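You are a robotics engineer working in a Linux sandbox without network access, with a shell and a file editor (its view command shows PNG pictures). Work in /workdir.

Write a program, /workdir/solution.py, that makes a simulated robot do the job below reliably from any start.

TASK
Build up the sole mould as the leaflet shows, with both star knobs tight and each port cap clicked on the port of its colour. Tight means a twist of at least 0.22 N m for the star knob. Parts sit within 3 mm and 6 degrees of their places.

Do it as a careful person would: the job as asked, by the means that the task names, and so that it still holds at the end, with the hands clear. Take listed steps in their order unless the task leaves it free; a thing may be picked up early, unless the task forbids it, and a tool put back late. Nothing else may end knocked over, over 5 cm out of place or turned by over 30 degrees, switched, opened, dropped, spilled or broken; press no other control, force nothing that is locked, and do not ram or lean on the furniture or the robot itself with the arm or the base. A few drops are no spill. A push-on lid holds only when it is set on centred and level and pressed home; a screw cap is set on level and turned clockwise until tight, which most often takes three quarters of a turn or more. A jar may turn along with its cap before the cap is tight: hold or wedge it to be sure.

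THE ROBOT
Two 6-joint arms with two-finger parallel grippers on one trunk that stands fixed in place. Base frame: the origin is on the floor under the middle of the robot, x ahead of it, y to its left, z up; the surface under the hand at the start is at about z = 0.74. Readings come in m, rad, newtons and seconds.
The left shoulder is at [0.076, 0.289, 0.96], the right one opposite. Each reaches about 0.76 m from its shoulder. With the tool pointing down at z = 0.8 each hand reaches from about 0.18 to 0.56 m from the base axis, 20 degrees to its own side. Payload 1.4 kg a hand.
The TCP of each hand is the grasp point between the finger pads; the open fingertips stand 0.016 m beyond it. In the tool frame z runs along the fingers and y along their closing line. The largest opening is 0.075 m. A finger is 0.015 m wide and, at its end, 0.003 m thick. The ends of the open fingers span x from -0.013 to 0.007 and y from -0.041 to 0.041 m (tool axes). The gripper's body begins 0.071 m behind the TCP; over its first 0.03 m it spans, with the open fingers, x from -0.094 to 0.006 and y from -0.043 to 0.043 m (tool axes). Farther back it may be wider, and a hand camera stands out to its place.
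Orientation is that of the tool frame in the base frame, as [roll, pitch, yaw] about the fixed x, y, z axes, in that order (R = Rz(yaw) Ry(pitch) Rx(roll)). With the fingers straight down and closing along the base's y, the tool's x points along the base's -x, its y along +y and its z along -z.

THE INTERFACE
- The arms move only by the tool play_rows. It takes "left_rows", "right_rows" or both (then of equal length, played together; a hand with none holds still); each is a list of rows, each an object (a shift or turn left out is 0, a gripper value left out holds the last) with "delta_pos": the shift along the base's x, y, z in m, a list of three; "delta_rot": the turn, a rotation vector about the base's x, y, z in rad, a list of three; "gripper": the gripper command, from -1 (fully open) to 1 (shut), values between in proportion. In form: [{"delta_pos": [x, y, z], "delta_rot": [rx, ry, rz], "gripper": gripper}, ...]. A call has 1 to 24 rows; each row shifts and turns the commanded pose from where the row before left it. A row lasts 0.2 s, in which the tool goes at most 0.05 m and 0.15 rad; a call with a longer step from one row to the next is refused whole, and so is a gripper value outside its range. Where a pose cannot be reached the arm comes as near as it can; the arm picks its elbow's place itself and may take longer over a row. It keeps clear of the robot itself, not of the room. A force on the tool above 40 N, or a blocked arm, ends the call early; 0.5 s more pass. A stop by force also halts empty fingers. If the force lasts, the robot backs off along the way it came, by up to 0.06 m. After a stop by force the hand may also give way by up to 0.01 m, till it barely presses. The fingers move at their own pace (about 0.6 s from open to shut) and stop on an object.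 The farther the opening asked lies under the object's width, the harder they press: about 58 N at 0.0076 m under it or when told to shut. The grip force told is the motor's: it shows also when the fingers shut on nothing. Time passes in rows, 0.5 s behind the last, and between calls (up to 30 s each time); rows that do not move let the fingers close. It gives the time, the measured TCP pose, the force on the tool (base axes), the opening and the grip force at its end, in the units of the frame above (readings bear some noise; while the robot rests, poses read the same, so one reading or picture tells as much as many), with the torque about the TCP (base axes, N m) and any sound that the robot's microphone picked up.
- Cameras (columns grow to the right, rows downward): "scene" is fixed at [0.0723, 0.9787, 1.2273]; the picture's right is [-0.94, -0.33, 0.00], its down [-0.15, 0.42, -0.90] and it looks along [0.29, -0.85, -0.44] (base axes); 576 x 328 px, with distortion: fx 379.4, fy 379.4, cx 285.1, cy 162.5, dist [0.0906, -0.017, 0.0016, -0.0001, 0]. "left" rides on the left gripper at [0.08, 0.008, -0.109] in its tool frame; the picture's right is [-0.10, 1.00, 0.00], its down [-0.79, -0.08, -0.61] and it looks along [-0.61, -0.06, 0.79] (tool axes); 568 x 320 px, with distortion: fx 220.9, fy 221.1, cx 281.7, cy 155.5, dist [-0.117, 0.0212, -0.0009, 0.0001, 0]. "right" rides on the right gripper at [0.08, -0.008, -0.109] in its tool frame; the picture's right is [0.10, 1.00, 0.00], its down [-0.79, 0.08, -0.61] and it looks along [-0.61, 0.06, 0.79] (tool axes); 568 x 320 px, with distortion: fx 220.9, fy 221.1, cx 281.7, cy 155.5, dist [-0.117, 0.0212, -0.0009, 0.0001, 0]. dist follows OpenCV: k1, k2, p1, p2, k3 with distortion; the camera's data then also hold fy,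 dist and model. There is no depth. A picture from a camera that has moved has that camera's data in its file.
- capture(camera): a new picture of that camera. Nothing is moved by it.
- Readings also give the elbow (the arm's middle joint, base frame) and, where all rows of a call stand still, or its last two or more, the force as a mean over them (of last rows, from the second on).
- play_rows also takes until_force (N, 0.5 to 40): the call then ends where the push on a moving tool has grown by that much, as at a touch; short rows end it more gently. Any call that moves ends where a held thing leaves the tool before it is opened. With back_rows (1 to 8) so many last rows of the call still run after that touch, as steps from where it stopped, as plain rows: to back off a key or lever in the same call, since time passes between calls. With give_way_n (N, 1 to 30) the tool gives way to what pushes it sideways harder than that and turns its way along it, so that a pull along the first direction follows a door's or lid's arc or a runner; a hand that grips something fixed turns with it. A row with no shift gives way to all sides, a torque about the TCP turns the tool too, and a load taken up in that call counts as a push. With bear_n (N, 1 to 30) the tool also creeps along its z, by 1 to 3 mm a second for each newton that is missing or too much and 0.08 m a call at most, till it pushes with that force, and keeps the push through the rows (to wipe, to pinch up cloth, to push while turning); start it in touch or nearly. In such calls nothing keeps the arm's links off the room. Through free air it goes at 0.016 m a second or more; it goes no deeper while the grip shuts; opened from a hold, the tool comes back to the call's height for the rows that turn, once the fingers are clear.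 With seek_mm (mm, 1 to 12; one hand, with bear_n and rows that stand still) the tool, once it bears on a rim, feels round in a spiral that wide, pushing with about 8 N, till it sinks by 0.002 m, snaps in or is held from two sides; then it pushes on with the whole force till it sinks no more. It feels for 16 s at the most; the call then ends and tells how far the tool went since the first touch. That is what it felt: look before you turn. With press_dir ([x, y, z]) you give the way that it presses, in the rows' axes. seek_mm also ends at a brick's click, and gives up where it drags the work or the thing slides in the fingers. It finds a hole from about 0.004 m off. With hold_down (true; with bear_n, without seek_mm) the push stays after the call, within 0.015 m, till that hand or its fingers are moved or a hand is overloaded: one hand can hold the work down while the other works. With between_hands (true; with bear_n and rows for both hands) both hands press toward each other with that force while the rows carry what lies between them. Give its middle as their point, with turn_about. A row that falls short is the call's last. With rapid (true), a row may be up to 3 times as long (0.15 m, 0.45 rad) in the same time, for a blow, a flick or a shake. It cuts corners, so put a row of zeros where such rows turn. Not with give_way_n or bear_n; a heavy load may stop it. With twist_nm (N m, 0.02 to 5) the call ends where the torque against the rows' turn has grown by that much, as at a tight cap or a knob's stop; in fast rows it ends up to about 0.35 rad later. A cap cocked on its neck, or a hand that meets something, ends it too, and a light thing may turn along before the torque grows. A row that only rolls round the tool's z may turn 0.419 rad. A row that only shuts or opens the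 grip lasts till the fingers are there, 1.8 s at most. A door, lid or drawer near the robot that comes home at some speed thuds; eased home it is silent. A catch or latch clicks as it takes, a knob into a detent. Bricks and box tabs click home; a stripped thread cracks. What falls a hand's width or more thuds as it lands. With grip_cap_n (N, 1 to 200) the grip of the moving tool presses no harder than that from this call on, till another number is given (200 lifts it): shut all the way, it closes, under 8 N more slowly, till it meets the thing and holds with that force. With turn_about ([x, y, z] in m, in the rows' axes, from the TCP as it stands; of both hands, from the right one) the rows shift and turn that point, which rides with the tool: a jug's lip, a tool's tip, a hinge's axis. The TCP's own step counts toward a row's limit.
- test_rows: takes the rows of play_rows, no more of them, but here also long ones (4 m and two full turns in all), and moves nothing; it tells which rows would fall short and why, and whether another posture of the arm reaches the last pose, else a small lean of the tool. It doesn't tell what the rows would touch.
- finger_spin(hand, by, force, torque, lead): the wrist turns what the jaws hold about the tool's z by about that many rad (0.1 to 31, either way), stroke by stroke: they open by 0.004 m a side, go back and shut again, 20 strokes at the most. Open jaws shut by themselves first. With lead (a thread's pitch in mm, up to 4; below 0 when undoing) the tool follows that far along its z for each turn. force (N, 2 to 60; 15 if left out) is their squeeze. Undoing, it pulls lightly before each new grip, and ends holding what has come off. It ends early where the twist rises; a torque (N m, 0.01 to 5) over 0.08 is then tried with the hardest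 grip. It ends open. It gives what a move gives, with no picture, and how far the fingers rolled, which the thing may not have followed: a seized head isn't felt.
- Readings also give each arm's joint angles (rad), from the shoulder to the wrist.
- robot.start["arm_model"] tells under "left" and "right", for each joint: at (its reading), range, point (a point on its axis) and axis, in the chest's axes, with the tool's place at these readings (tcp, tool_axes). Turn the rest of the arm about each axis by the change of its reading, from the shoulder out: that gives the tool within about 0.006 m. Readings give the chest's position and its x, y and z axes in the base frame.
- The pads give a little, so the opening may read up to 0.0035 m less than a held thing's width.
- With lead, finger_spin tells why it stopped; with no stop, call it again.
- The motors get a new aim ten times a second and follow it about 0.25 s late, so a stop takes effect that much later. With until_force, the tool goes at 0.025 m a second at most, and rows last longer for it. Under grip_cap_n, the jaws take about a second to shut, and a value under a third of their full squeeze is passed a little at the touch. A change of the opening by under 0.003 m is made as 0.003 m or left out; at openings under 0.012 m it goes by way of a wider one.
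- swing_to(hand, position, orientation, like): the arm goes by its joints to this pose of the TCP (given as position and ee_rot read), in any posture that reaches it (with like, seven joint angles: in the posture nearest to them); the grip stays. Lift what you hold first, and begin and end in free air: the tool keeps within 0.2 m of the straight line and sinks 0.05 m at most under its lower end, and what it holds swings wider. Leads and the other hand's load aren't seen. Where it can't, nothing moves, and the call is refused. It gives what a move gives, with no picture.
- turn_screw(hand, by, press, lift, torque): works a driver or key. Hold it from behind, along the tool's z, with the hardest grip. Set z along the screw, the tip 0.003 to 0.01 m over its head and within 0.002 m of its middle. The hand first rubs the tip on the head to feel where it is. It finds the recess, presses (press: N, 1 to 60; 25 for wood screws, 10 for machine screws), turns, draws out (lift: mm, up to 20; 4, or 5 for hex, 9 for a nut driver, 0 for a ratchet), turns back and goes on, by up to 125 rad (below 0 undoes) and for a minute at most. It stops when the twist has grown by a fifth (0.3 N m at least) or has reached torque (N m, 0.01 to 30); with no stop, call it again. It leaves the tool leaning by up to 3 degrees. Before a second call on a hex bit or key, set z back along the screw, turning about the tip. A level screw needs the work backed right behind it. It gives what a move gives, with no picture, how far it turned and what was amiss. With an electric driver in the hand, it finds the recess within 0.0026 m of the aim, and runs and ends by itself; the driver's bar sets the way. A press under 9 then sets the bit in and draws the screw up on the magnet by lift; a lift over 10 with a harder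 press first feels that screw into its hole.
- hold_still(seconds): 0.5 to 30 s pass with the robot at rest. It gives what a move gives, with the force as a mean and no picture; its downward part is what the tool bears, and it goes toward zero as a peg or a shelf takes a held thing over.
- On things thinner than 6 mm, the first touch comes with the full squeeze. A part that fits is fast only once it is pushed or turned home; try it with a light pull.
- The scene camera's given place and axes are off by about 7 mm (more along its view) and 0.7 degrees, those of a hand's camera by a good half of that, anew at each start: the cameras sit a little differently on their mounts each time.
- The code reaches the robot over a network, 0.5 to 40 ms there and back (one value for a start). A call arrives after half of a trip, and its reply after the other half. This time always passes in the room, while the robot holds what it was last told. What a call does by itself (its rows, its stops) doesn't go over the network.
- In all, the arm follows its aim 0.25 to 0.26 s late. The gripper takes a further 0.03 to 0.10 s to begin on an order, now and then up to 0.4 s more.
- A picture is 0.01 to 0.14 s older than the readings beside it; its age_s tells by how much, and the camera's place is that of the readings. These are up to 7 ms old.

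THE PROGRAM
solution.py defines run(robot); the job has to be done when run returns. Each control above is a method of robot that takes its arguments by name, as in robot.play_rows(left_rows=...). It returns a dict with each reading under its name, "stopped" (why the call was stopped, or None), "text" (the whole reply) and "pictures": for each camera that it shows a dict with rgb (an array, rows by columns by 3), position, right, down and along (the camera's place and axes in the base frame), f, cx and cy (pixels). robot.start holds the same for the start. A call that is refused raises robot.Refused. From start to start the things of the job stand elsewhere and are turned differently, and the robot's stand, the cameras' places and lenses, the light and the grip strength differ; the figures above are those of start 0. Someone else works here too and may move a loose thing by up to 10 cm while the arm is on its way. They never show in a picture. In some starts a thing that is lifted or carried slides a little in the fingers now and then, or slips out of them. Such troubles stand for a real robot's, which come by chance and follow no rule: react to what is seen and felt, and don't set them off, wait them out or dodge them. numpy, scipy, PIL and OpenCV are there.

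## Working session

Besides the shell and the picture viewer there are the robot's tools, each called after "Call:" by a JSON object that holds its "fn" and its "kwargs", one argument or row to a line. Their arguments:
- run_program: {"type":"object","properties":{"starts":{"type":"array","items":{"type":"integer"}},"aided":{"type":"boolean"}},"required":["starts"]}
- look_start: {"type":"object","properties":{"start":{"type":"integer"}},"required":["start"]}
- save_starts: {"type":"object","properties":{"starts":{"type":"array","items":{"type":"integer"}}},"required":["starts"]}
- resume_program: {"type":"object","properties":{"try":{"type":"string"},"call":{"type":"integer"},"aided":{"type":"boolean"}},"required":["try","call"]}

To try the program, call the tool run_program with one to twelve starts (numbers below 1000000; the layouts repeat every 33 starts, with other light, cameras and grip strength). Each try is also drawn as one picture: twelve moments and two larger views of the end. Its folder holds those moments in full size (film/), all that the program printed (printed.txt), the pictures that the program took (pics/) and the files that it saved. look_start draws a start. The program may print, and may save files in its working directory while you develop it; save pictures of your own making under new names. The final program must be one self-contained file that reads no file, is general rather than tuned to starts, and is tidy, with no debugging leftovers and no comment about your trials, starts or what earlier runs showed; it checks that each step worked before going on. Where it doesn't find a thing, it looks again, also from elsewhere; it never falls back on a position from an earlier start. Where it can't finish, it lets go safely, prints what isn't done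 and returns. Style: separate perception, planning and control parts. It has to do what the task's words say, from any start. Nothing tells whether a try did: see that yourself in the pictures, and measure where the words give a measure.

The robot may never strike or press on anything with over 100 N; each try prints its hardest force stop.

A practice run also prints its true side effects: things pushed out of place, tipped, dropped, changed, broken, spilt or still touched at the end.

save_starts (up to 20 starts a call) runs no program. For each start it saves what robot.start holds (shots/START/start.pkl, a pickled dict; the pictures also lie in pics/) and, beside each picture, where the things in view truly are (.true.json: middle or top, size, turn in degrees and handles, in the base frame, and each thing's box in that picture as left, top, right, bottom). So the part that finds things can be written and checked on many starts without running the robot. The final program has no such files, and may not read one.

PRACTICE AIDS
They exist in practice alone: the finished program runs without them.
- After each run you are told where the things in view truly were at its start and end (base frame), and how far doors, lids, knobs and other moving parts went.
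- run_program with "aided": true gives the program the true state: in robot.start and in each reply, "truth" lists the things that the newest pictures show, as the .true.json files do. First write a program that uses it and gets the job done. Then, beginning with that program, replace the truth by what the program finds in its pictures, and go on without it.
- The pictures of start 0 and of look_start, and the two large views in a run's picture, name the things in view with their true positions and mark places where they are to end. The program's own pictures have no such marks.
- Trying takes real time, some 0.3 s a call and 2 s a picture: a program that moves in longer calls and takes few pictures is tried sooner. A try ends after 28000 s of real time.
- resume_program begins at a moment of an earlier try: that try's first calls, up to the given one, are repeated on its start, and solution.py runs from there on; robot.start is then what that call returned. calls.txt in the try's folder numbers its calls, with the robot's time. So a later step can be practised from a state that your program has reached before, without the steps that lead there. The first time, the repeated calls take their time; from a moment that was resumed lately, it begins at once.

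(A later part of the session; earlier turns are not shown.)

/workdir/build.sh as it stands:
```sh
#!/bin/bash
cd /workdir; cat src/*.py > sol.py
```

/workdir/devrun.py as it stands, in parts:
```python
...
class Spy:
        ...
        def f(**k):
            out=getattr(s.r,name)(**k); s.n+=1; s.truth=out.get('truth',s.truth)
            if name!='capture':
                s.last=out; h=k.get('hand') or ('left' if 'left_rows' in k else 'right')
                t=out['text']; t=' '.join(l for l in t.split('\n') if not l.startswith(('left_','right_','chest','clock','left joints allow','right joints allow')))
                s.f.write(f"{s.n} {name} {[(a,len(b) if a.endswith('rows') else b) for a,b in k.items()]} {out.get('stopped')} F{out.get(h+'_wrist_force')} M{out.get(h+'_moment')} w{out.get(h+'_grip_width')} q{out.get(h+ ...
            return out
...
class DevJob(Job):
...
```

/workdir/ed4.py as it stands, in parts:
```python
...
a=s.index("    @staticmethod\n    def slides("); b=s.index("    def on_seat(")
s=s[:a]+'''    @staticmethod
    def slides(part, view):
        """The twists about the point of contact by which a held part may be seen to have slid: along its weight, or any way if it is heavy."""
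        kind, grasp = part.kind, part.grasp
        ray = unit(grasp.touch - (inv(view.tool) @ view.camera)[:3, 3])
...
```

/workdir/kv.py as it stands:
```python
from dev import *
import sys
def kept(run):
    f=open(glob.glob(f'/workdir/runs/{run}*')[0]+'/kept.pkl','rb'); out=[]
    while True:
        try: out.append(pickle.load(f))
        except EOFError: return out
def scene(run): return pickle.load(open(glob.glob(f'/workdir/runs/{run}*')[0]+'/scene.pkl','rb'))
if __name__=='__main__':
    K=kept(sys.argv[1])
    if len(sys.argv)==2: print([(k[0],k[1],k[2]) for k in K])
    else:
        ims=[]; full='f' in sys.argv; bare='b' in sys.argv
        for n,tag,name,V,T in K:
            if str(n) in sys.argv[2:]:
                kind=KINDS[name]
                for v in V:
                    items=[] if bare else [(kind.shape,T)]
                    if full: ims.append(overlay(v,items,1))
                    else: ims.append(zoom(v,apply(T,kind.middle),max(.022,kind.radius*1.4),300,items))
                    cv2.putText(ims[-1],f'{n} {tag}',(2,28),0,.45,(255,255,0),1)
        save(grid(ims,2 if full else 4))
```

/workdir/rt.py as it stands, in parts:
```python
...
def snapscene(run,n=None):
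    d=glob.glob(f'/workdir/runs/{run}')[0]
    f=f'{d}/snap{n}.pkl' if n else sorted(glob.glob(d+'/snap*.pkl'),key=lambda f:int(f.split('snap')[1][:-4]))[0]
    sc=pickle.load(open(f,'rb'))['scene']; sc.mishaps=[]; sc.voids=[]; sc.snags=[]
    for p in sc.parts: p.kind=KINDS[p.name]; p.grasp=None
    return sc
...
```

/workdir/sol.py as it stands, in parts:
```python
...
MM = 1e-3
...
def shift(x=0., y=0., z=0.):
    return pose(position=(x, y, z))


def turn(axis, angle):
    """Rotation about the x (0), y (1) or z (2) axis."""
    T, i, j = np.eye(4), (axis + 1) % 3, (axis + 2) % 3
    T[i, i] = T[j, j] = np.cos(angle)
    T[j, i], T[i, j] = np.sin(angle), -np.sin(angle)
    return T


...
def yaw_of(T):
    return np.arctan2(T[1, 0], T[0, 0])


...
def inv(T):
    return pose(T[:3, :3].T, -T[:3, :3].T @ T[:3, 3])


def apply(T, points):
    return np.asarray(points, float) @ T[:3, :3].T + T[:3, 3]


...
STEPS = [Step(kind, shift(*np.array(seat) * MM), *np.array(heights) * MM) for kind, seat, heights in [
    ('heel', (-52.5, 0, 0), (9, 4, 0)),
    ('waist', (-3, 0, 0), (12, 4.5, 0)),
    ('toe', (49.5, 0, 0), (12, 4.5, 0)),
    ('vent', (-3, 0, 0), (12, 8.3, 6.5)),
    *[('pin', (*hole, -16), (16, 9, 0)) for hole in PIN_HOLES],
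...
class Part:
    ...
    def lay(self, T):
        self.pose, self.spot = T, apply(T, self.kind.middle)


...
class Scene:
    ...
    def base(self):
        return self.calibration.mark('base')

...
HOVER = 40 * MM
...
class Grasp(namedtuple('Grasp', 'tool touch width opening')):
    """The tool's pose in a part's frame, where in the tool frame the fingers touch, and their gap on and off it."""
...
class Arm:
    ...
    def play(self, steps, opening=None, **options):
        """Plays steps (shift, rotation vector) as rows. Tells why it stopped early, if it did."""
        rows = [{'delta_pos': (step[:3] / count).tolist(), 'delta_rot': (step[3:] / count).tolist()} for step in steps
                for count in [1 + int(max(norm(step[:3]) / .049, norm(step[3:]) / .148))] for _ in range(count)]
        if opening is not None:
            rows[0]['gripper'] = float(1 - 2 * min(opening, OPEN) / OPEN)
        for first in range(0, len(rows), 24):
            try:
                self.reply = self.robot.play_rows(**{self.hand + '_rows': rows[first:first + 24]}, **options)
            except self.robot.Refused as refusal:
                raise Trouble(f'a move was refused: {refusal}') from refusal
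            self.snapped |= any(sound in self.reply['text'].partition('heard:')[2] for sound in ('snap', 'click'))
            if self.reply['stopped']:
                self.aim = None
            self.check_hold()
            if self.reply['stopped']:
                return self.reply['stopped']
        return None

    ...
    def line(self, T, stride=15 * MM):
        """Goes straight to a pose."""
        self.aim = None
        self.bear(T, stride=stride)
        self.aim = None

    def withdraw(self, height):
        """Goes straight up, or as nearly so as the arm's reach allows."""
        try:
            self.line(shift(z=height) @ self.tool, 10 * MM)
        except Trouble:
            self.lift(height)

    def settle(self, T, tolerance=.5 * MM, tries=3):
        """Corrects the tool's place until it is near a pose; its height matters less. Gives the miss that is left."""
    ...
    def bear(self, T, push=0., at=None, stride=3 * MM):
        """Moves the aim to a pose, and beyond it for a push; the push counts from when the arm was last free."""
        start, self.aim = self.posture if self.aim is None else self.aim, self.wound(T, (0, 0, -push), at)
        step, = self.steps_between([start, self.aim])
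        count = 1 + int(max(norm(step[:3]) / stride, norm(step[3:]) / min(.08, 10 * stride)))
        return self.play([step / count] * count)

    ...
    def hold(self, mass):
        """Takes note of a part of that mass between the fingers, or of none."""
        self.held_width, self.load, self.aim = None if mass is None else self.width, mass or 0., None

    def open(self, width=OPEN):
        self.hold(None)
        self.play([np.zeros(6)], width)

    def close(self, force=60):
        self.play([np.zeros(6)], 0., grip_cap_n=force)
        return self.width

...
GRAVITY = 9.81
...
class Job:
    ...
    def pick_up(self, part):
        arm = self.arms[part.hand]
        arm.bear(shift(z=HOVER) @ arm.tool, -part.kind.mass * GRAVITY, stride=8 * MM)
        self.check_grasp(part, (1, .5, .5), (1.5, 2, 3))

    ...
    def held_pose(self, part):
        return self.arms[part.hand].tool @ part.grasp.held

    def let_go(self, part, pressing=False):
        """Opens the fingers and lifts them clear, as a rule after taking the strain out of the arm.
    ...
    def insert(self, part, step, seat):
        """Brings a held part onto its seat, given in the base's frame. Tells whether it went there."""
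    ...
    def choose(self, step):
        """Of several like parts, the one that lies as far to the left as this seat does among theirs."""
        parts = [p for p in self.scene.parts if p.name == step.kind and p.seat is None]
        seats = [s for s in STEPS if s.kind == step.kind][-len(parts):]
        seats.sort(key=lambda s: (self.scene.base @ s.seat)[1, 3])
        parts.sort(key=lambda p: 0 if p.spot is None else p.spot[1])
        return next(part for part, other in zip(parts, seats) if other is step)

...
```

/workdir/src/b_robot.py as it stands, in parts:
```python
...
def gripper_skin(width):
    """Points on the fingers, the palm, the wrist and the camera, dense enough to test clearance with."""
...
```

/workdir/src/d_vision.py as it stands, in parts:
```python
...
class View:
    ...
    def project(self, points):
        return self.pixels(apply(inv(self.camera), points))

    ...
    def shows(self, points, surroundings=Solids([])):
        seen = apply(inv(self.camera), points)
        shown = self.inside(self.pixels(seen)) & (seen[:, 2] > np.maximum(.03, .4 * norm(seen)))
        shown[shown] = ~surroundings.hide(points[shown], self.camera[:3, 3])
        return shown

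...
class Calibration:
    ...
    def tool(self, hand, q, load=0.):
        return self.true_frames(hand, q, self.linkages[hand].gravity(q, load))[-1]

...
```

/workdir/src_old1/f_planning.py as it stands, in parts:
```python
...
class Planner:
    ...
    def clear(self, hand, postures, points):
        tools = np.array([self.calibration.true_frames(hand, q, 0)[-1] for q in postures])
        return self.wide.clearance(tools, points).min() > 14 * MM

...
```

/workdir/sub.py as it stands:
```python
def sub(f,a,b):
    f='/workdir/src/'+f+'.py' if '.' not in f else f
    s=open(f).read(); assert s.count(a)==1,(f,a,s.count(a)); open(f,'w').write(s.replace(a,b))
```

View /workdir/v/a.png

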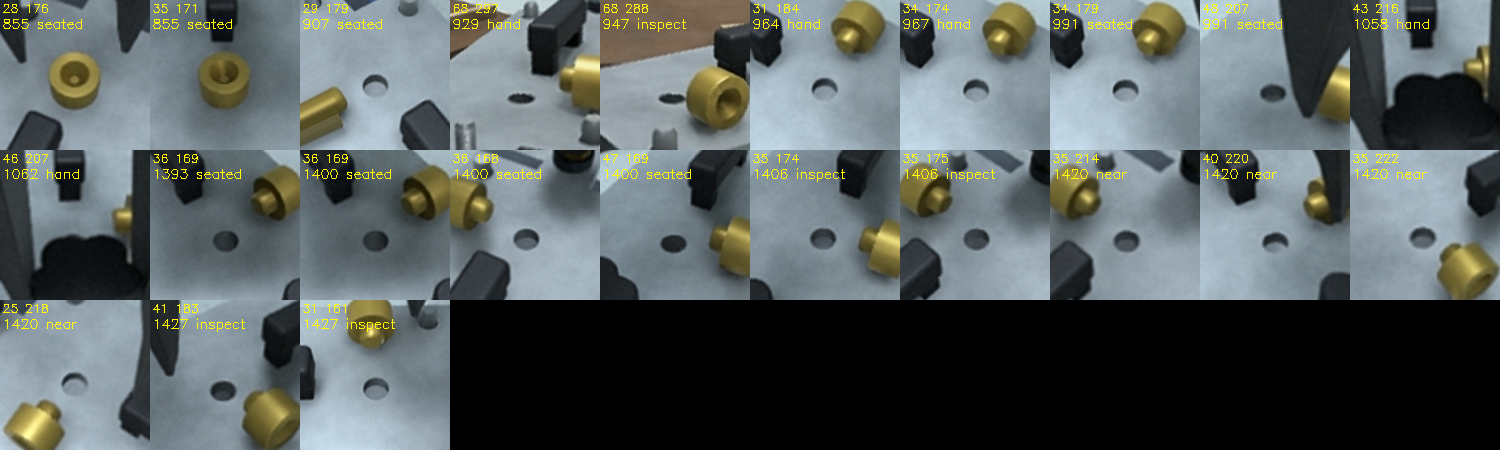

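```bash
cd /workdir && awk '/STEP 12 /,/STEP 13 /' runs/057_start105/log.txt | cut -c1-150; sed -n '/^88[0-9] \|^89[0-9] \|^90[0-7] /p' runs/057_start105/texts.txt | cut -c1-250 | sed "s/play_rows//; s/q\[.*\]//"; python - <<'E'
from rt import *
run='057_start105'
sc=snapscene(run,907); p=apply(sc.base,np.array([50,0,44])*MM)
for n,tag,name,V,T in kept(run):
    if 856<n<910:
        for v in V: print(n,tag,v.hand,v.shows(p[None],v.blockers),v.project(p[None]),(apply(inv(sc.base),v.tool[:3,3])*1e3),(inv(sc.base)@v.tool)[:3,2].round(2),(inv(sc.base)@v.tool)[:3,0].round(2))
E
```

```text
[855] STEP 12 collar t 994.3
[864]   inspect collar ['0.97', '0.96'] paint 0.74 ends 0.0 lean 0 [-0.5  1.5  0.1]
[864] collar left tight False cost 4.2 tilt 30 touch [ 3.  0. 13.]
[869]   before 0.89 paint 0.61 [-0.6 -0.2 -0.   0.  -0.   0. ]
[872]   at grasp [ 0.2  0.1 -0.3 -0.3 -0.2  0. ]
[873]   width 0.022 0.024
[876]   in hand 1  1.00 p0.00 e0.0 [-1.8  0.1 -0.2  0.1  0.5 -0.3] base None
[879]   in hand 1  0.97 p0.09 e0.0 [ 0.  0. -0.  0. -0. -0.] base [-0.2  0.1  0.1]
[883]   in hand 1  1.00 p0.05 e0.0 [ 0.  -0.1 -0.   0.1 -0.2 -0.1] base [-0.2  0.5  0.1]
[887]   over seat [ 0.  -1.7  1.3 -0.2 -0.  -0.4]
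[888]     lower 0 N [ 0.9  0.5 12.7 -0.2 -0.1  0.1] -1.2
[889]     lower 0 N [ 1.   1.1  8.7 -0.2 -0.   0.1] -2.0
[890]     lower 0 N [ 1.2  0.5  5.3 -0.2 -0.   0.1] -2.3
[891]     lower 0 N [ 0.9  0.5  1.9 -0.2 -0.1  0.1] -1.5
[892]     lower 0 N [ 1.5  0.1  0.5 -0.2 -0.1  0.1] -1.9
[893]     lower 0 N [ 1.4  0.4  0.2 -0.2 -0.1  0.1] -1.7
[894]     lower 2 N [ 0.8  1.  -0.6 -0.3 -0.2 -0. ] -2.5
[896]   fitted True -0.6
[907]   on seat 2 0.88 paint 0.61 ends 0.0 height 0.3
[907] snap
[907] STEP 13 collar t 1056.6
880  [('left_rows', 4)] None F[6.4, -0.6, 0.2] M[0.05, 0.11, 0.06] w0.022  | 
881  [('left_rows', 1)] None F[0.5, 0.2, 0.9] M[0.0, 0.01, 0.01] w0.0218  | 
882  [('left_rows', 1)] None F[-0.6, -0.6, 0.9] M[0.0, 0.01, 0.02] w0.0218  | 
884  [('left_rows', 1)] None F[-1.3, 0.6, 0.6] M[0.0, -0.05, 0.02] w0.0218  | 
885  [('left_rows', 1)] None F[5.0, -0.8, 0.1] M[-0.01, 0.11, -0.02] w0.0218  | 
886  [('left_rows', 1)] None F[-2.4, -0.3, 0.5] M[0.0, 0.01, 0.02] w0.0218  | 
887  [('left_rows', 1)] None F[9.1, 0.0, -0.2] M[-0.04, 0.11, -0.03] w0.0218  | 
888  [('left_rows', 3)] None F[-2.1, -0.2, -0.2] M[-0.01, 0.02, -0.01] w0.0218  | 
889  [('left_rows', 2)] None F[5.4, 0.2, -0.3] M[-0.04, 0.09, 0.04] w0.0218  | 
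890  [('left_rows', 2)] None F[-1.8, 0.0, 0.3] M[-0.02, 0.06, -0.03] w0.0218  | 
891  [('left_rows', 2)] None F[-0.3, 0.5, 0.7] M[-0.03, 0.04, -0.01] w0.0218  | 
892  [('left_rows', 1)] None F[2.6, -0.2, 0.0] M[-0.03, 0.05, -0.01] w0.0218  | 
893  [('left_rows', 1)] None F[-0.6, 0.2, 0.8] M[-0.04, -0.04, -0.02] w0.0218  | 
894  [('left_rows', 5)] None F[-1.6, -1.0, 2.4] M[0.0, -0.02, 0.04] w0.0218  | 
895  [('left_rows', 24)] None F[-2.4, 1.7, 2.8] M[-0.02, 0.0, -0.04] w0.0213  | 
896  [('left_rows', 3)] None F[-2.9, -0.4, 1.3] M[-0.01, -0.04, -0.02] w0.0213  | 
897  [('left_rows', 1)] None F[0.6, -0.3, 1.7] M[0.0, -0.01, 0.0] w0.0252  | 
898  [('left_rows', 1)] None F[0.2, -0.8, 1.5] M[0.01, -0.01, 0.02] w0.0293  | 
899  [('left_rows', 1)] None F[-0.2, 1.6, 2.1] M[0.03, -0.09, 0.0] w0.0342  | 
900  [('left_rows', 1)] None F[-0.9, 0.3, 1.3] M[-0.01, 0.02, -0.01] w0.0382  | 
901  [('left_rows', 4)] None F[3.8, -0.8, -0.1] M[-0.02, -0.04, -0.01] w0.0382  | 
902  [('left_rows', 1)] None F[0.6, 0.4, -1.2] M[-0.01, -0.01, 0.01] w0.0382  | 
904  [('left_rows', 1)] None F[1.7, -0.6, -0.1] M[-0.03, -0.01, 0.02] w0.0382  | 
905  [('left_rows', 14)] None F[-2.0, 0.4, -0.9] M[0.0, 0.01, -0.06] w0.075  | 
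906  [('left_rows', 1)] None F[-1.9, -0.7, -0.3] M[0.02, 0.04, -0.01] w0.075  | 
864 inspect right [False] [[398.7 243.4]] [168.8 212.8  53.8] [-0.2 -0.1 -1. ] [ 0.9  0.3 -0.2]
864 inspect right [False] [[143.8 235.9]] [156.6 228.2  50.2] [ 0.  -0.2 -1. ] [-0.3  0.9 -0.2]
869 before left [False] [[ 911.4 -476.1]] [155.8 210.4  48.3] [ 0.1  0.5 -0.9] [-0.2 -0.8 -0.5]
876 hand left [False] [[ 911.4 -476.1]] [157.1 206.9  35.1] [ 0.1  0.5 -0.9] [-0.2 -0.8 -0.5]
879 hand left [False] [[-347.2 -475.8]] [-105.9    0.2   88.7] [-0.4  0.2 -0.9] [ 0.7 -0.4 -0.5]
883 hand left [False] [[-347.2 -475.8]] [-110.2   -1.8   82.3] [-0.5  0.3 -0.9] [ 0.7 -0.4 -0.5]
907 seated left [False] [[-314.  -415.8]] [-102.    -8.5   73.3] [-0.4  0.2 -0.9] [ 0.8 -0.5 -0.5]
907 seated left [ True] [[409.5  36.7]] [-49.9 -28.3  87.7] [ 0. -0. -1.] [ 0.2  1.  -0. ]
```

```bash
cd /workdir && sed -n '890,903p' runs/057_start105/calls.txt | cut -c1-300; cat ex4.py
```

```text
890 1035.9 s play_rows
891 1036.8 s play_rows
892 1037.5 s play_rows
893 1038.3 s play_rows
894 1039.8 s play_rows
895 1045.1 s play_rows
896 1046.2 s play_rows
897 1047.2 s play_rows
898 1048.1 s play_rows
899 1048.8 s play_rows
900 1049.5 s play_rows
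901 1050.8 s play_rows
902 1051.6 s play_rows
903 1051.6 s capture
from devrun import *
def state(job,hand='right'):
    tr=job.spy.capture(camera=hand)['truth']; tr=tr['things'] if isinstance(tr,dict) else tr
    return [(t['name'][:5],*np.round(np.array(t['centre'])*1e3).astype(int).tolist(),round(t['yaw']),t['tilt']) for t in tr if t['name'] in('sprue bush','clamp collar','core plate')]
```

```bash
cd /workdir && grep -h "collar .* tight" runs/054_start125/log.txt | head; cat > ex5.py <<'E'
from devrun import *
from kv import kept
def state(job):
    tr=job.spy.capture(camera='scene')['truth']; tr=tr['things'] if isinstance(tr,dict) else tr
    return {t['name'].split()[0]:(*np.round(np.array(t['centre'])*1e3,1).tolist(),t['yaw'],t['tilt']) for t in tr if t['name'] in('sprue bush','core plate')}
def setup(robot,run,snap,call,k):
    job=DevJob(robot,(run,snap)); job.spy.n=call; step=STEPS[k]; part=job.choose(step)
    n,tag,name,V,T=[x for x in kept(run) if x[0]==call and x[1]=='hand'][0]; hand=V[0].hand
    part.hand=hand; part.grasp=Grasp(inv(T)@V[0].tool,np.array([3,0,13])*MM,.024,.042); part.down=-V[0].tool[2,:3]; job.working=hand; job.arms[hand].hold(0)
    seat=step.seat@turn(2,yaw_of(inv(job.scene.base)@T))
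    return job,part,step,seat,hand
def main(robot,trials=14):
    job,part,step,seat,hand=setup(robot,'057_start105',855,883,12); arm=job.arms[hand]; last=state(job); print(last)
    def check(what):
        nonlocal last
        s=state(job)
        if s!=last: print('   ',what,{k:v for k,v in s.items() if v!=last.get(k)})
        last=s
    for name in('rub','open','lower','withdraw'):
        def wrap(f,name=name):
            def g(*a,**k):
                r=f(*a,**k); check(name); return r
            return g
        setattr(arm,name,wrap(getattr(arm,name)))
    for k in range(trials):
        ok=job.insert(part,step,seat); T=arm.tool; g=part.grasp
        tips=apply(inv(job.scene.base)@T,gripper_skin(arm.width)); print(k,ok,'tips over plate',(tips[:,2].min()-.032)*1e3)
        job.let_go(part,True)
        if last.get('sprue',(0,0,0))[2]>798.5 or 'sprue' not in last: print('POP'); return
        goal=job.scene.base@seat@g.tool; arm.line(shift(z=3*MM)@goal); arm.settle(goal,.7*MM); arm.close(); part.hand=hand; arm.hold(0); job.pick_up(part); check('regrip')
E
cat > solution.py <<'E'
import sys; sys.path.insert(0,'/workdir')
from ex5 import *
def run(robot): main(robot)
E
```

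```text
[883] collar left tight False cost 2.2 tilt 15 touch [ 0.  0. 13.]
[934] collar right tight False cost 4.1 tilt 30 touch [-2.  0. 13.]
```

Call:
{"fn": "resume_program", "kwargs": {
  "try": "runs/057_start105",
  "call": 883,
  "aided": true
}}

```text
start 105: the program ran to its end; ended at 1211 s after 229 calls; force stops 0; side effects: none; picture: runs/058_start105/film.png
truly, at the start (base frame, m): mould base middle [0.521, 0.215, 0.775], turned -152.0 degrees; outer side ring middle [0.387, 0.482, 0.76], turned -74.0 degrees; inner side ring middle [0.481, 0.507, 0.76], turned -87.0 degrees; core plate middle [0.588, 0.513, 0.774], turned -87.0 degrees; heel insert middle [0.352, 0.009, 0.754], turned 67.0 degrees; waist insert middle [0.382, -0.11, 0.754], turned -125.0 degrees; toe insert middle [0.373, -0.2, 0.754], turned 166.0 degrees; vent plug middle [0.471, 0.038, 0.747], turned -40.0 degrees; guide pin middle [0.615, 0.0, 0.777], turned -90.0 degrees; guide pin middle [0.615, -0.042, 0.777], turned -90.0 degrees; guide pin middle [0.615, -0.084, 0.777], turned -90.0 degrees; guide pin middle [0.615, -0.126, 0.777], turned -90.0 degrees; sprue bush middle [0.574, -0.193, 0.76], turned 91.0 degrees; clamp collar middle [0.485, -0.048, 0.752], turned -90.0 degrees; clamp collar middle [0.466, -0.171, 0.752], turned -87.0 degrees; star knob middle [0.528, 0.003, 0.76], turned -125.0 degrees
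truly, at the end (base frame, m): mould base middle [0.52, 0.215, 0.775], turned -152.0 degrees; outer side ring middle [0.508, 0.24, 0.774], turned -152.0 degrees; core plate middle [0.521, 0.215, 0.8], turned -152.0 degrees; guide pin middle [0.571, 0.29, 0.775], turned -118.0 degrees; guide pin middle [0.611, 0.216, 0.775], turned -95.0 degrees; guide pin middle [0.43, 0.214, 0.775], turned -28.0 degrees; sprue bush middle [0.43, 0.196, 0.806], turned 121.0 degrees; clamp collar middle [0.72, 0.31, 0.751], turned 33.0 degrees; clamp collar middle [0.465, -0.171, 0.752], turned -87.0 degrees; star knob middle [0.527, 0.003, 0.76], turned -125.0 degrees; star knob middle [0.424, -0.029, 0.76], turned 21.0 degrees; red port cap middle [0.754, -0.137, 0.749], turned 21.0 degrees; blue port cap middle [0.519, -0.151, 0.757], turned 173.0 degrees; mould leaflet middle [0.815, 0.166, 0.873], turned -93.0 degrees; mould plate board middle [0.508, 0.509, 0.75], turned -87.0 degrees; mould parts board middle [0.499, -0.1, 0.751], turned -90.0 degrees
{'core': (521.0, 215.0, 800.0, -152.0, 0), 'sprue': (477.0, 192.0, 797.0, 169.0, 0)}
0 True tips over plate 0.11773327811298584
    withdraw {'core': (520.0, 215.0, 800.0, -152.0, 0), 'sprue': (477.0, 192.0, 797.0, 170.0, 0)}
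1 True tips over plate 1.9214942303887803
    open {'sprue': (477.0, 192.0, 797.0, 169.0, 0)}
2 True tips over plate 0.7175227790452432
3 True tips over plate 0.21028303143904442
4 True tips over plate 1.5099458301075508
5 True tips over plate 1.7306930538755898
    open {'core': (521.0, 215.0, 800.0, -152.0, 0), 'sprue': (438.0, 183.0, 806.0, 123.0, 90)}
    withdraw {'sprue': (430.0, 196.0, 806.0, 121.0, 90)}
POP
```

```bash
cd /workdir && tail -22 runs/058_start105/log.txt | cut -c1-150; tail -24 runs/058_start105/texts.txt | cut -c1-250 | sed "s/play_rows//; s/q\[.*\]//"; ls runs/058_start105/pics | grep png | sort -n | tail -8
```

```text
[1052]     lower 0 N [0.8 0.4 7.7 0.1 0.1 0.1] -1.6
[1053]     lower 0 N [ 0.7 -0.2  1.7  0.1  0.1  0.1] -1.0
[1054]     lower 0 N [0.9 0.1 0.2 0.1 0.1 0.1] -2.0
[1055]     lower 0 N [0.8 0.3 0.5 0.1 0.1 0.1] -2.1
[1056]     lower 2 N [ 0.7  1.7  0.   0.1 -0.2  0.1] -2.9
[1057]     lower 4 N [ 0.1  1.7 -1.   0.2  0.2  0.1] -5.9
[1058]     lower 4 N [ 0.1  1.  -0.9  0.2  0.2  0.1] -6.0
[1062]   fitted True -0.9
[1080]   in hand 1  1.00 p0.07 e0.0 [ 0.4 -0.   0.2 -0.   0.6  0.1] base [ 0.2 -0.3  0.1]
[1080]       true-est (tool axes) [ 1.3  1.2 -0.7] tilt 1 est 1.9
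[1085]   in hand 1  1.00 p0.18 e0.0 [-0.  -0.1  0.1 -0.   0.1  0. ] base [-0.2  0.2  0.1]
[1085]       true-est (tool axes) [ 1.2 -0.3 -0.4] tilt 1 est 0.3
[1089]   in hand 1  0.97 p0.02 e0.0 [-0.   0.   0.   0.  -0.2 -0.1] base [-0.1  0.2 -0. ]
[1089]       true-est (tool axes) [ 1.3  0.2 -1.1] tilt 1 est 0.7
[1092]   over seat [ 0.1 -0.   1.4  0.1  0.2  0.1]
[1093]     lower 0 N [ 0.6 -0.2 11.8 -0.1 -0.3  0. ] 0.2
[1094]     lower 0 N [ 1.   0.4  7.1 -0.1 -0.3  0.1] -0.4
[1095]     lower 0 N [ 0.7  0.2  2.7 -0.1 -0.2  0.1] -0.8
[1096]     lower 0 N [ 1.1 -0.1  0.1 -0.1 -0.3  0.1] -0.8
[1097]     lower 0 N [ 1.1 -0.1  0.2 -0.1 -0.3  0.1] -0.9
[1098]     lower 2 N [ 0.8  0.1 -0.4 -0.2 -0.3  0.1] -2.5
[1102]   fitted True -0.4
1078  [('left_rows', 5)] None F[0.4, 0.1, -0.7] M[0.01, -0.06, -0.03] w0.0211  | 
1079  [('left_rows', 1)] None F[0.4, -0.2, -0.1] M[0.03, -0.01, -0.02] w0.0211  | 
1082  [('left_rows', 1)] None F[8.9, 0.2, -0.9] M[0.03, 0.0, -0.02] w0.0211  | 
1083  [('left_rows', 1)] None F[2.4, 0.0, 0.2] M[-0.03, 0.01, -0.03] w0.0211  | 
1084  [('left_rows', 1)] None F[3.1, -0.5, 0.1] M[-0.01, 0.02, -0.04] w0.0211  | 
1086  [('left_rows', 4)] None F[-2.1, -0.3, 0.6] M[-0.01, 0.06, -0.02] w0.0211  | 
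1087  [('left_rows', 1)] None F[-0.8, -0.3, -0.1] M[-0.03, 0.02, -0.01] w0.0211  | 
1088  [('left_rows', 1)] None F[-1.3, 0.0, 1.2] M[0.0, 0.05, 0.01] w0.0211  | 
1090  [('left_rows', 1)] None F[0.7, -0.9, 0.7] M[0.03, 0.01, 0.02] w0.0211  | 
1091  [('left_rows', 1)] None F[-2.6, 0.3, 0.6] M[0.01, -0.01, 0.01] w0.0211  | 
1092  [('left_rows', 1)] None F[-2.8, -0.3, -0.5] M[-0.01, 0.01, -0.02] w0.0211  | 
1093  [('left_rows', 3)] None F[-1.3, 0.4, 0.3] M[0.0, 0.0, -0.03] w0.0211  | 
1094  [('left_rows', 2)] None F[0.4, -0.2, 1.6] M[0.0, 0.04, 0.01] w0.0211  | 
1095  [('left_rows', 2)] None F[1.1, -0.1, 0.3] M[-0.01, 0.01, 0.01] w0.0211  | 
1096  [('left_rows', 2)] None F[-1.9, -0.1, 0.5] M[0.03, 0.06, 0.0] w0.0211  | 
1097  [('left_rows', 1)] None F[-1.0, -0.2, 1.3] M[0.03, 0.03, 0.03] w0.0211  | 
1098  [('left_rows', 6)] None F[-0.7, -0.4, 3.7] M[0.0, 0.01, -0.03] w0.0211  | 
1100  [('left_rows', 24)] None F[-4.3, 1.4, 2.6] M[-0.01, 0.05, 0.01] w0.0211  | 
1101  [('left_rows', 3)] None F[-1.7, 0.0, 3.0] M[-0.01, 0.04, -0.03] w0.0211  | 
1103  [('left_rows', 1)] None F[-0.5, 0.8, 1.7] M[0.02, 0.02, -0.02] w0.0251  | 
1105  [('left_rows', 1)] None F[0.5, -0.8, 2.9] M[-0.05, -0.05, -0.02] w0.0291  | 
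1107  [('left_rows', 1)] None F[1.2, -0.2, 2.5] M[-0.04, 0.01, -0.02] w0.0341  | 
1109  [('left_rows', 1)] None F[-1.6, -0.1, 4.4] M[-0.04, 0.02, -0.02] w0.0381  | 
1111  [('left_rows', 4)] None F[1.4, -0.5, -2.1] M[-0.06, -0.07, 0.04] w0.0381  | 
1144_left.png
1154_scene.png
1157_scene.png
1159_scene.png
1161_scene.png
1163_scene.png
1165_scene.png
1167_scene.png
```

```bash
cd /workdir && python - <<'E'
import cv2,json,numpy as np
ims=[]
for n in (1157,1159,1161,1163,1165,1167):
    im=cv2.imread(f'runs/058_start105/pics/{n}_scene.png'); ims.append(cv2.resize(im[120:220,220:420],None,fx=3,fy=3,interpolation=cv2.INTER_CUBIC))
cv2.imwrite('v/a.png',np.vstack([np.hstack(ims[:3]),np.hstack(ims[3:])]))
E
```

```text
(no output)
```

View /workdir/v/a.png

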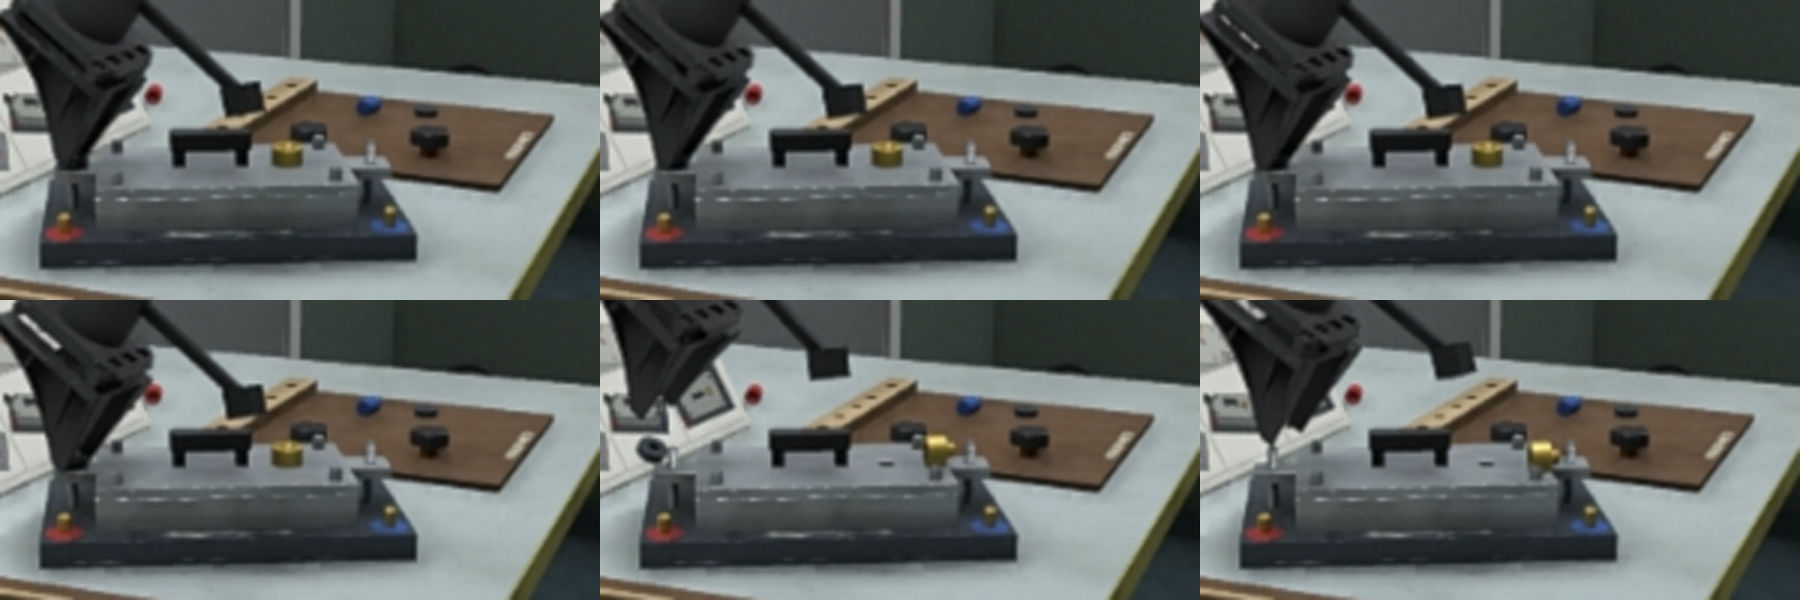

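```bash
cd /workdir && cat > ed12.py <<'E'
from sub import sub
sub('h_job',"""        Fingers that keep pressing open in small steps, so that their tips do not jerk what lies below.
        \"\"\"
        arm = self.arms[part.hand]
        if not pressing:
            arm.bear(arm.tool, part.kind.mass * GRAVITY)
        part.lay(self.held_pose(part))
        part.hand = None
        opening = min(part.grasp.opening, part.grasp.width + 14 * MM)
        for width in np.linspace(arm.width, opening, 5 if pressing else 2)[1:]:
            arm.open(width)
        arm.withdraw(HOVER)
""","""        Fingers that keep pressing open just a little before they rise, so that their tips do not scrape what lies below.
        \"\"\"
        arm = self.arms[part.hand]
        if not pressing:
            arm.bear(arm.tool, part.kind.mass * GRAVITY)
        part.lay(self.held_pose(part))
        part.hand = None
        if pressing:
            arm.loosen(part.grasp.width + 4 * MM, 3 * MM)
        arm.open(min(part.grasp.opening, part.grasp.width + 14 * MM))
        arm.withdraw(HOVER)
""".replace("so that their tips do not scrape what lies below","lest their tips scrape what lies below"))
sub('g_control',"""    def close(self, force=60):
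""","""    def loosen(self, width, rise):
        \"\"\"Opens the fingers, then takes the strain out of the arm and rises a little.\"\"\"
        T, aim = self.tool, self.aim
        self.open(width)
        self.aim = aim
        self.bear(shift(z=rise) @ T)

    def close(self, force=60):
""")
E
python ed12.py; ./build.sh; cat > ex5.py <<'E'
from devrun import *
from kv import kept
def state(job):
    tr=job.spy.capture(camera='scene')['truth']; tr=tr['things'] if isinstance(tr,dict) else tr
    return {t['name'].split()[0]:(*np.round(np.array(t['centre'])*1e3).astype(int).tolist(),t['yaw'],t['tilt'],*t['foot_top_z']) for t in tr if t['name'] in('sprue bush','core plate','clamp collar') and t['centre'][2]>.78}
def setup(robot,run,snap,call,k):
    job=DevJob(robot,(run,snap)); job.spy.n=call; step=STEPS[k]; part=job.choose(step)
    n,tag,name,V,T=[x for x in kept(run) if x[0]==call and x[1]=='hand'][0]; hand=V[0].hand
    part.hand=hand; part.grasp=Grasp(inv(T)@V[0].tool,np.array([3,0,13])*MM,.024,.042); part.down=-V[0].tool[2,:3]; job.working=hand; job.arms[hand].hold(0)
    seat=step.seat@turn(2,yaw_of(inv(job.scene.base)@T))
    return job,part,step,seat,hand
def main(robot,trials=30):
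    job,part,step,seat,hand=setup(robot,'057_start105',855,883,12); arm=job.arms[hand]; tips=[]; g0=part.grasp
    def tip(): return round((apply(inv(job.scene.base)@arm.tool,gripper_skin(arm.width))[:,2].min()-.032)*1e3,1)
    def wrap(f):
        def g(*a,**k):
            tips.append(tip()); r=f(*a,**k); tips.append(tip()); return r
        return g
    arm.open=wrap(arm.open)
    for k in range(trials):
        ok=job.insert(part,step,seat); tips.clear()
        job.let_go(part,True); s=state(job); print(k,ok,*tips,s.get('clamp',[0]*3)[2:],s.get('sprue',[0]*3)[2:5],s['core'][:2])
        if s.get('sprue',(0,0,0))[2]>798.5 or 'sprue' not in s: print('POP'); return
        goal=job.scene.base@seat@g0.tool; arm.line(shift(z=3*MM)@goal); arm.settle(goal,.7*MM); arm.close(); part.hand=hand; part.grasp=g0._replace(tool=inv(job.scene.base@seat)@arm.tool); arm.hold(0); job.pick_up(part)
E
cat > solution.py <<'E'
import sys; sys.path.insert(0,'/workdir')
from ex5 import *
def run(robot): main(robot)
E
```

```text
(no output)
```

Call:
{"fn": "resume_program", "kwargs": {
  "try": "runs/057_start105",
  "call": 883,
  "aided": true
}}

```text
start 105: the program ran to its end; ended at 1322 s after 289 calls; force stops 0; side effects: none; picture: runs/059_start105/film.png
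truly, at the start (base frame, m): mould base middle [0.521, 0.215, 0.775], turned -152.0 degrees; outer side ring middle [0.387, 0.482, 0.76], turned -74.0 degrees; inner side ring middle [0.481, 0.507, 0.76], turned -87.0 degrees; core plate middle [0.588, 0.513, 0.774], turned -87.0 degrees; heel insert middle [0.352, 0.009, 0.754], turned 67.0 degrees; waist insert middle [0.382, -0.11, 0.754], turned -125.0 degrees; toe insert middle [0.373, -0.2, 0.754], turned 166.0 degrees; vent plug middle [0.471, 0.038, 0.747], turned -40.0 degrees; guide pin middle [0.615, 0.0, 0.777], turned -90.0 degrees; guide pin middle [0.615, -0.042, 0.777], turned -90.0 degrees; guide pin middle [0.615, -0.084, 0.777], turned -90.0 degrees; guide pin middle [0.615, -0.126, 0.777], turned -90.0 degrees; sprue bush middle [0.574, -0.193, 0.76], turned 91.0 degrees; clamp collar middle [0.485, -0.048, 0.752], turned -90.0 degrees; clamp collar middle [0.466, -0.171, 0.752], turned -87.0 degrees; star knob middle [0.528, 0.003, 0.76], turned -125.0 degrees
truly, at the end (base frame, m): mould base middle [0.52, 0.215, 0.775], turned -152.0 degrees; outer side ring middle [0.507, 0.239, 0.774], turned -152.0 degrees; core plate middle [0.521, 0.214, 0.8], turned -152.0 degrees; guide pin middle [0.571, 0.289, 0.775], turned -119.0 degrees; guide pin middle [0.611, 0.215, 0.775], turned -95.0 degrees; guide pin middle [0.43, 0.214, 0.775], turned -30.0 degrees; sprue bush middle [0.426, 0.355, 0.751], turned -168.0 degrees; clamp collar middle [0.62, 0.268, 0.798], turned -26.0 degrees; clamp collar middle [0.465, -0.171, 0.752], turned -87.0 degrees; star knob middle [0.527, 0.003, 0.76], turned -125.0 degrees; star knob middle [0.424, -0.029, 0.76], turned 21.0 degrees; red port cap middle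 [0.754, -0.137, 0.749], turned 21.0 degrees; blue port cap middle [0.519, -0.151, 0.757], turned 173.0 degrees; mould leaflet middle [0.815, 0.166, 0.873], turned -93.0 degrees; mould plate board middle [0.508, 0.509, 0.75], turned -87.0 degrees; mould parts board middle [0.499, -0.1, 0.751], turned -90.0 degrees
0 True 0.8 1.1 5.4 5.4 (798, -22.0, 0, 0.794, 0.802) (797, 169.0, 0) (521, 215)
1 True 0.8 0.4 2.8 2.9 (798, -24.0, 0, 0.794, 0.802) (797, 169.0, 0) (521, 215)
2 True 2.3 3.1 5.8 6.9 (798, -23.0, 0, 0.794, 0.802) (797, 169.0, 0) (520, 215)
3 True 2.1 0.2 2.1 2.1 (798, -24.0, 0, 0.794, 0.802) (797, 169.0, 0) (520, 215)
4 True 0.4 0.2 1.1 1.2 (798, -25.0, 0, 0.794, 0.802) (797, 169.0, 0) (520, 215)
5 True 1.0 0.0 1.5 1.7 (798, -25.0, 0, 0.794, 0.802) (797, 169.0, 0) (520, 215)
6 True 0.5 0.5 2.1 2.0 (798, -24.0, 0, 0.794, 0.802) (797, 169.0, 0) (521, 216)
7 True 0.4 0.2 2.2 1.7 (798, -25.0, 0, 0.794, 0.802) (797, 169.0, 0) (521, 216)
8 True 0.1 0.1 2.0 0.9 (798, -26.0, 0, 0.794, 0.802) [0] (521, 214)
POP
```

```bash
cd /workdir && cp final.py solution.py && ls && wc src/*.py && diff -r src src_old10
```

```text
__pycache__
a1.py
a10.py
a11.py
a12.py
a13.py
a2.py
a3.py
a4.py
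a5.py
a6.py
a7.py
a8.py
a9.py
b0.pkl
b1_1.pkl
b1_2.2.pkl
b_.py
base_rect.png
build.sh
cal_008_start15.pkl
cal_008_start18.pkl
cal_008_start5.pkl
colours.pkl
dev.py
devrun.py
e1.py
e2.py
e3.py
e4.py
e5.py
e6.py
e7.py
e8.py
ed1.py
ed10.py
ed11.py
ed12.py
ed2.py
ed3.py
ed4.py
ed5.py
ed6.py
ed7.py
ed8.py
ed9.py
ef.py
ex1.py
ex2.py
ex3.py
ex4.py
ex5.py
final.py
geo.py
hs.py
hs1.pkl
hs2.pkl
kin.py
kv.py
lg.sh
m1.py
m10.py
m11.py
m12.py
m13.py
m14.py
m15.py
m16.py
m2.py
m3.py
m4.py
m5.py
m6.py
m7.py
m8.py
m9.py
mont.py
nm.sh
pics
plt.py
pv.py
qv.py
release.py
rt.py
runs
seq31.pkl
shots
sl.py
sol.py
solution.py
src
src_old1
src_old10
src_old2
src_old3
src_old4
src_old5
src_old6
src_old7
src_old8
src_old9
start0
stub.py
sub.py
t1.py
t2.py
t3.py
t4.py
t5.py
trk.py
u1.py
u2.py
u3.py
u4.py
up.py
v
w1.py
w2.py
w3.py
w4.py
w5.py
w6.py
w7.py
w8.py
w9.py
wrap.py
x1.py
y1.py
y10.py
y11.py
y12.py
y13.py
y14.py
y15.py
y2.py
y3.py
y4.py
y5.py
y6.py
y7.py
y8.py
y9.py
z1.py
z2.py
z3.py
z4.py
z5.py
z6.py
z7.py
z8.py
   160    664   4907 src/a_geometry.py
   190   1498  10431 src/b_robot.py
   229   1671  11868 src/c_mould.py
   356   2237  18818 src/d_vision.py
   642   4544  37073 src/e_scene.py
   315   2245  17814 src/f_planning.py
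   252   1415  11969 src/g_control.py
   620   3475  31379 src/h_job.py
  2764  17749 144259 total
diff -r src/g_control.py src_old10/g_control.py
230,236d229
<     def loosen(self, width, rise):
<         """Opens the fingers, then takes the strain out of the arm and rises a little."""
<         T, aim = self.tool, self.aim
<         self.open(width)
<         self.aim = aim
<         self.bear(shift(z=rise) @ T)
< 
diff -r src/h_job.py src_old10/h_job.py
297c297
<         Fingers that keep pressing open just a little before they rise, lest their tips scrape what lies below.
---
>         Fingers that keep pressing open in small steps, so that their tips do not jerk what lies below.
304,306c304,306
<         if pressing:
<             arm.loosen(part.grasp.width + 4 * MM, 3 * MM)
<         arm.open(min(part.grasp.opening, part.grasp.width + 14 * MM))
---
>         opening = min(part.grasp.opening, part.grasp.width + 14 * MM)
>         for width in np.linspace(arm.width, opening, 5 if pressing else 2)[1:]:
>             arm.open(width)
```

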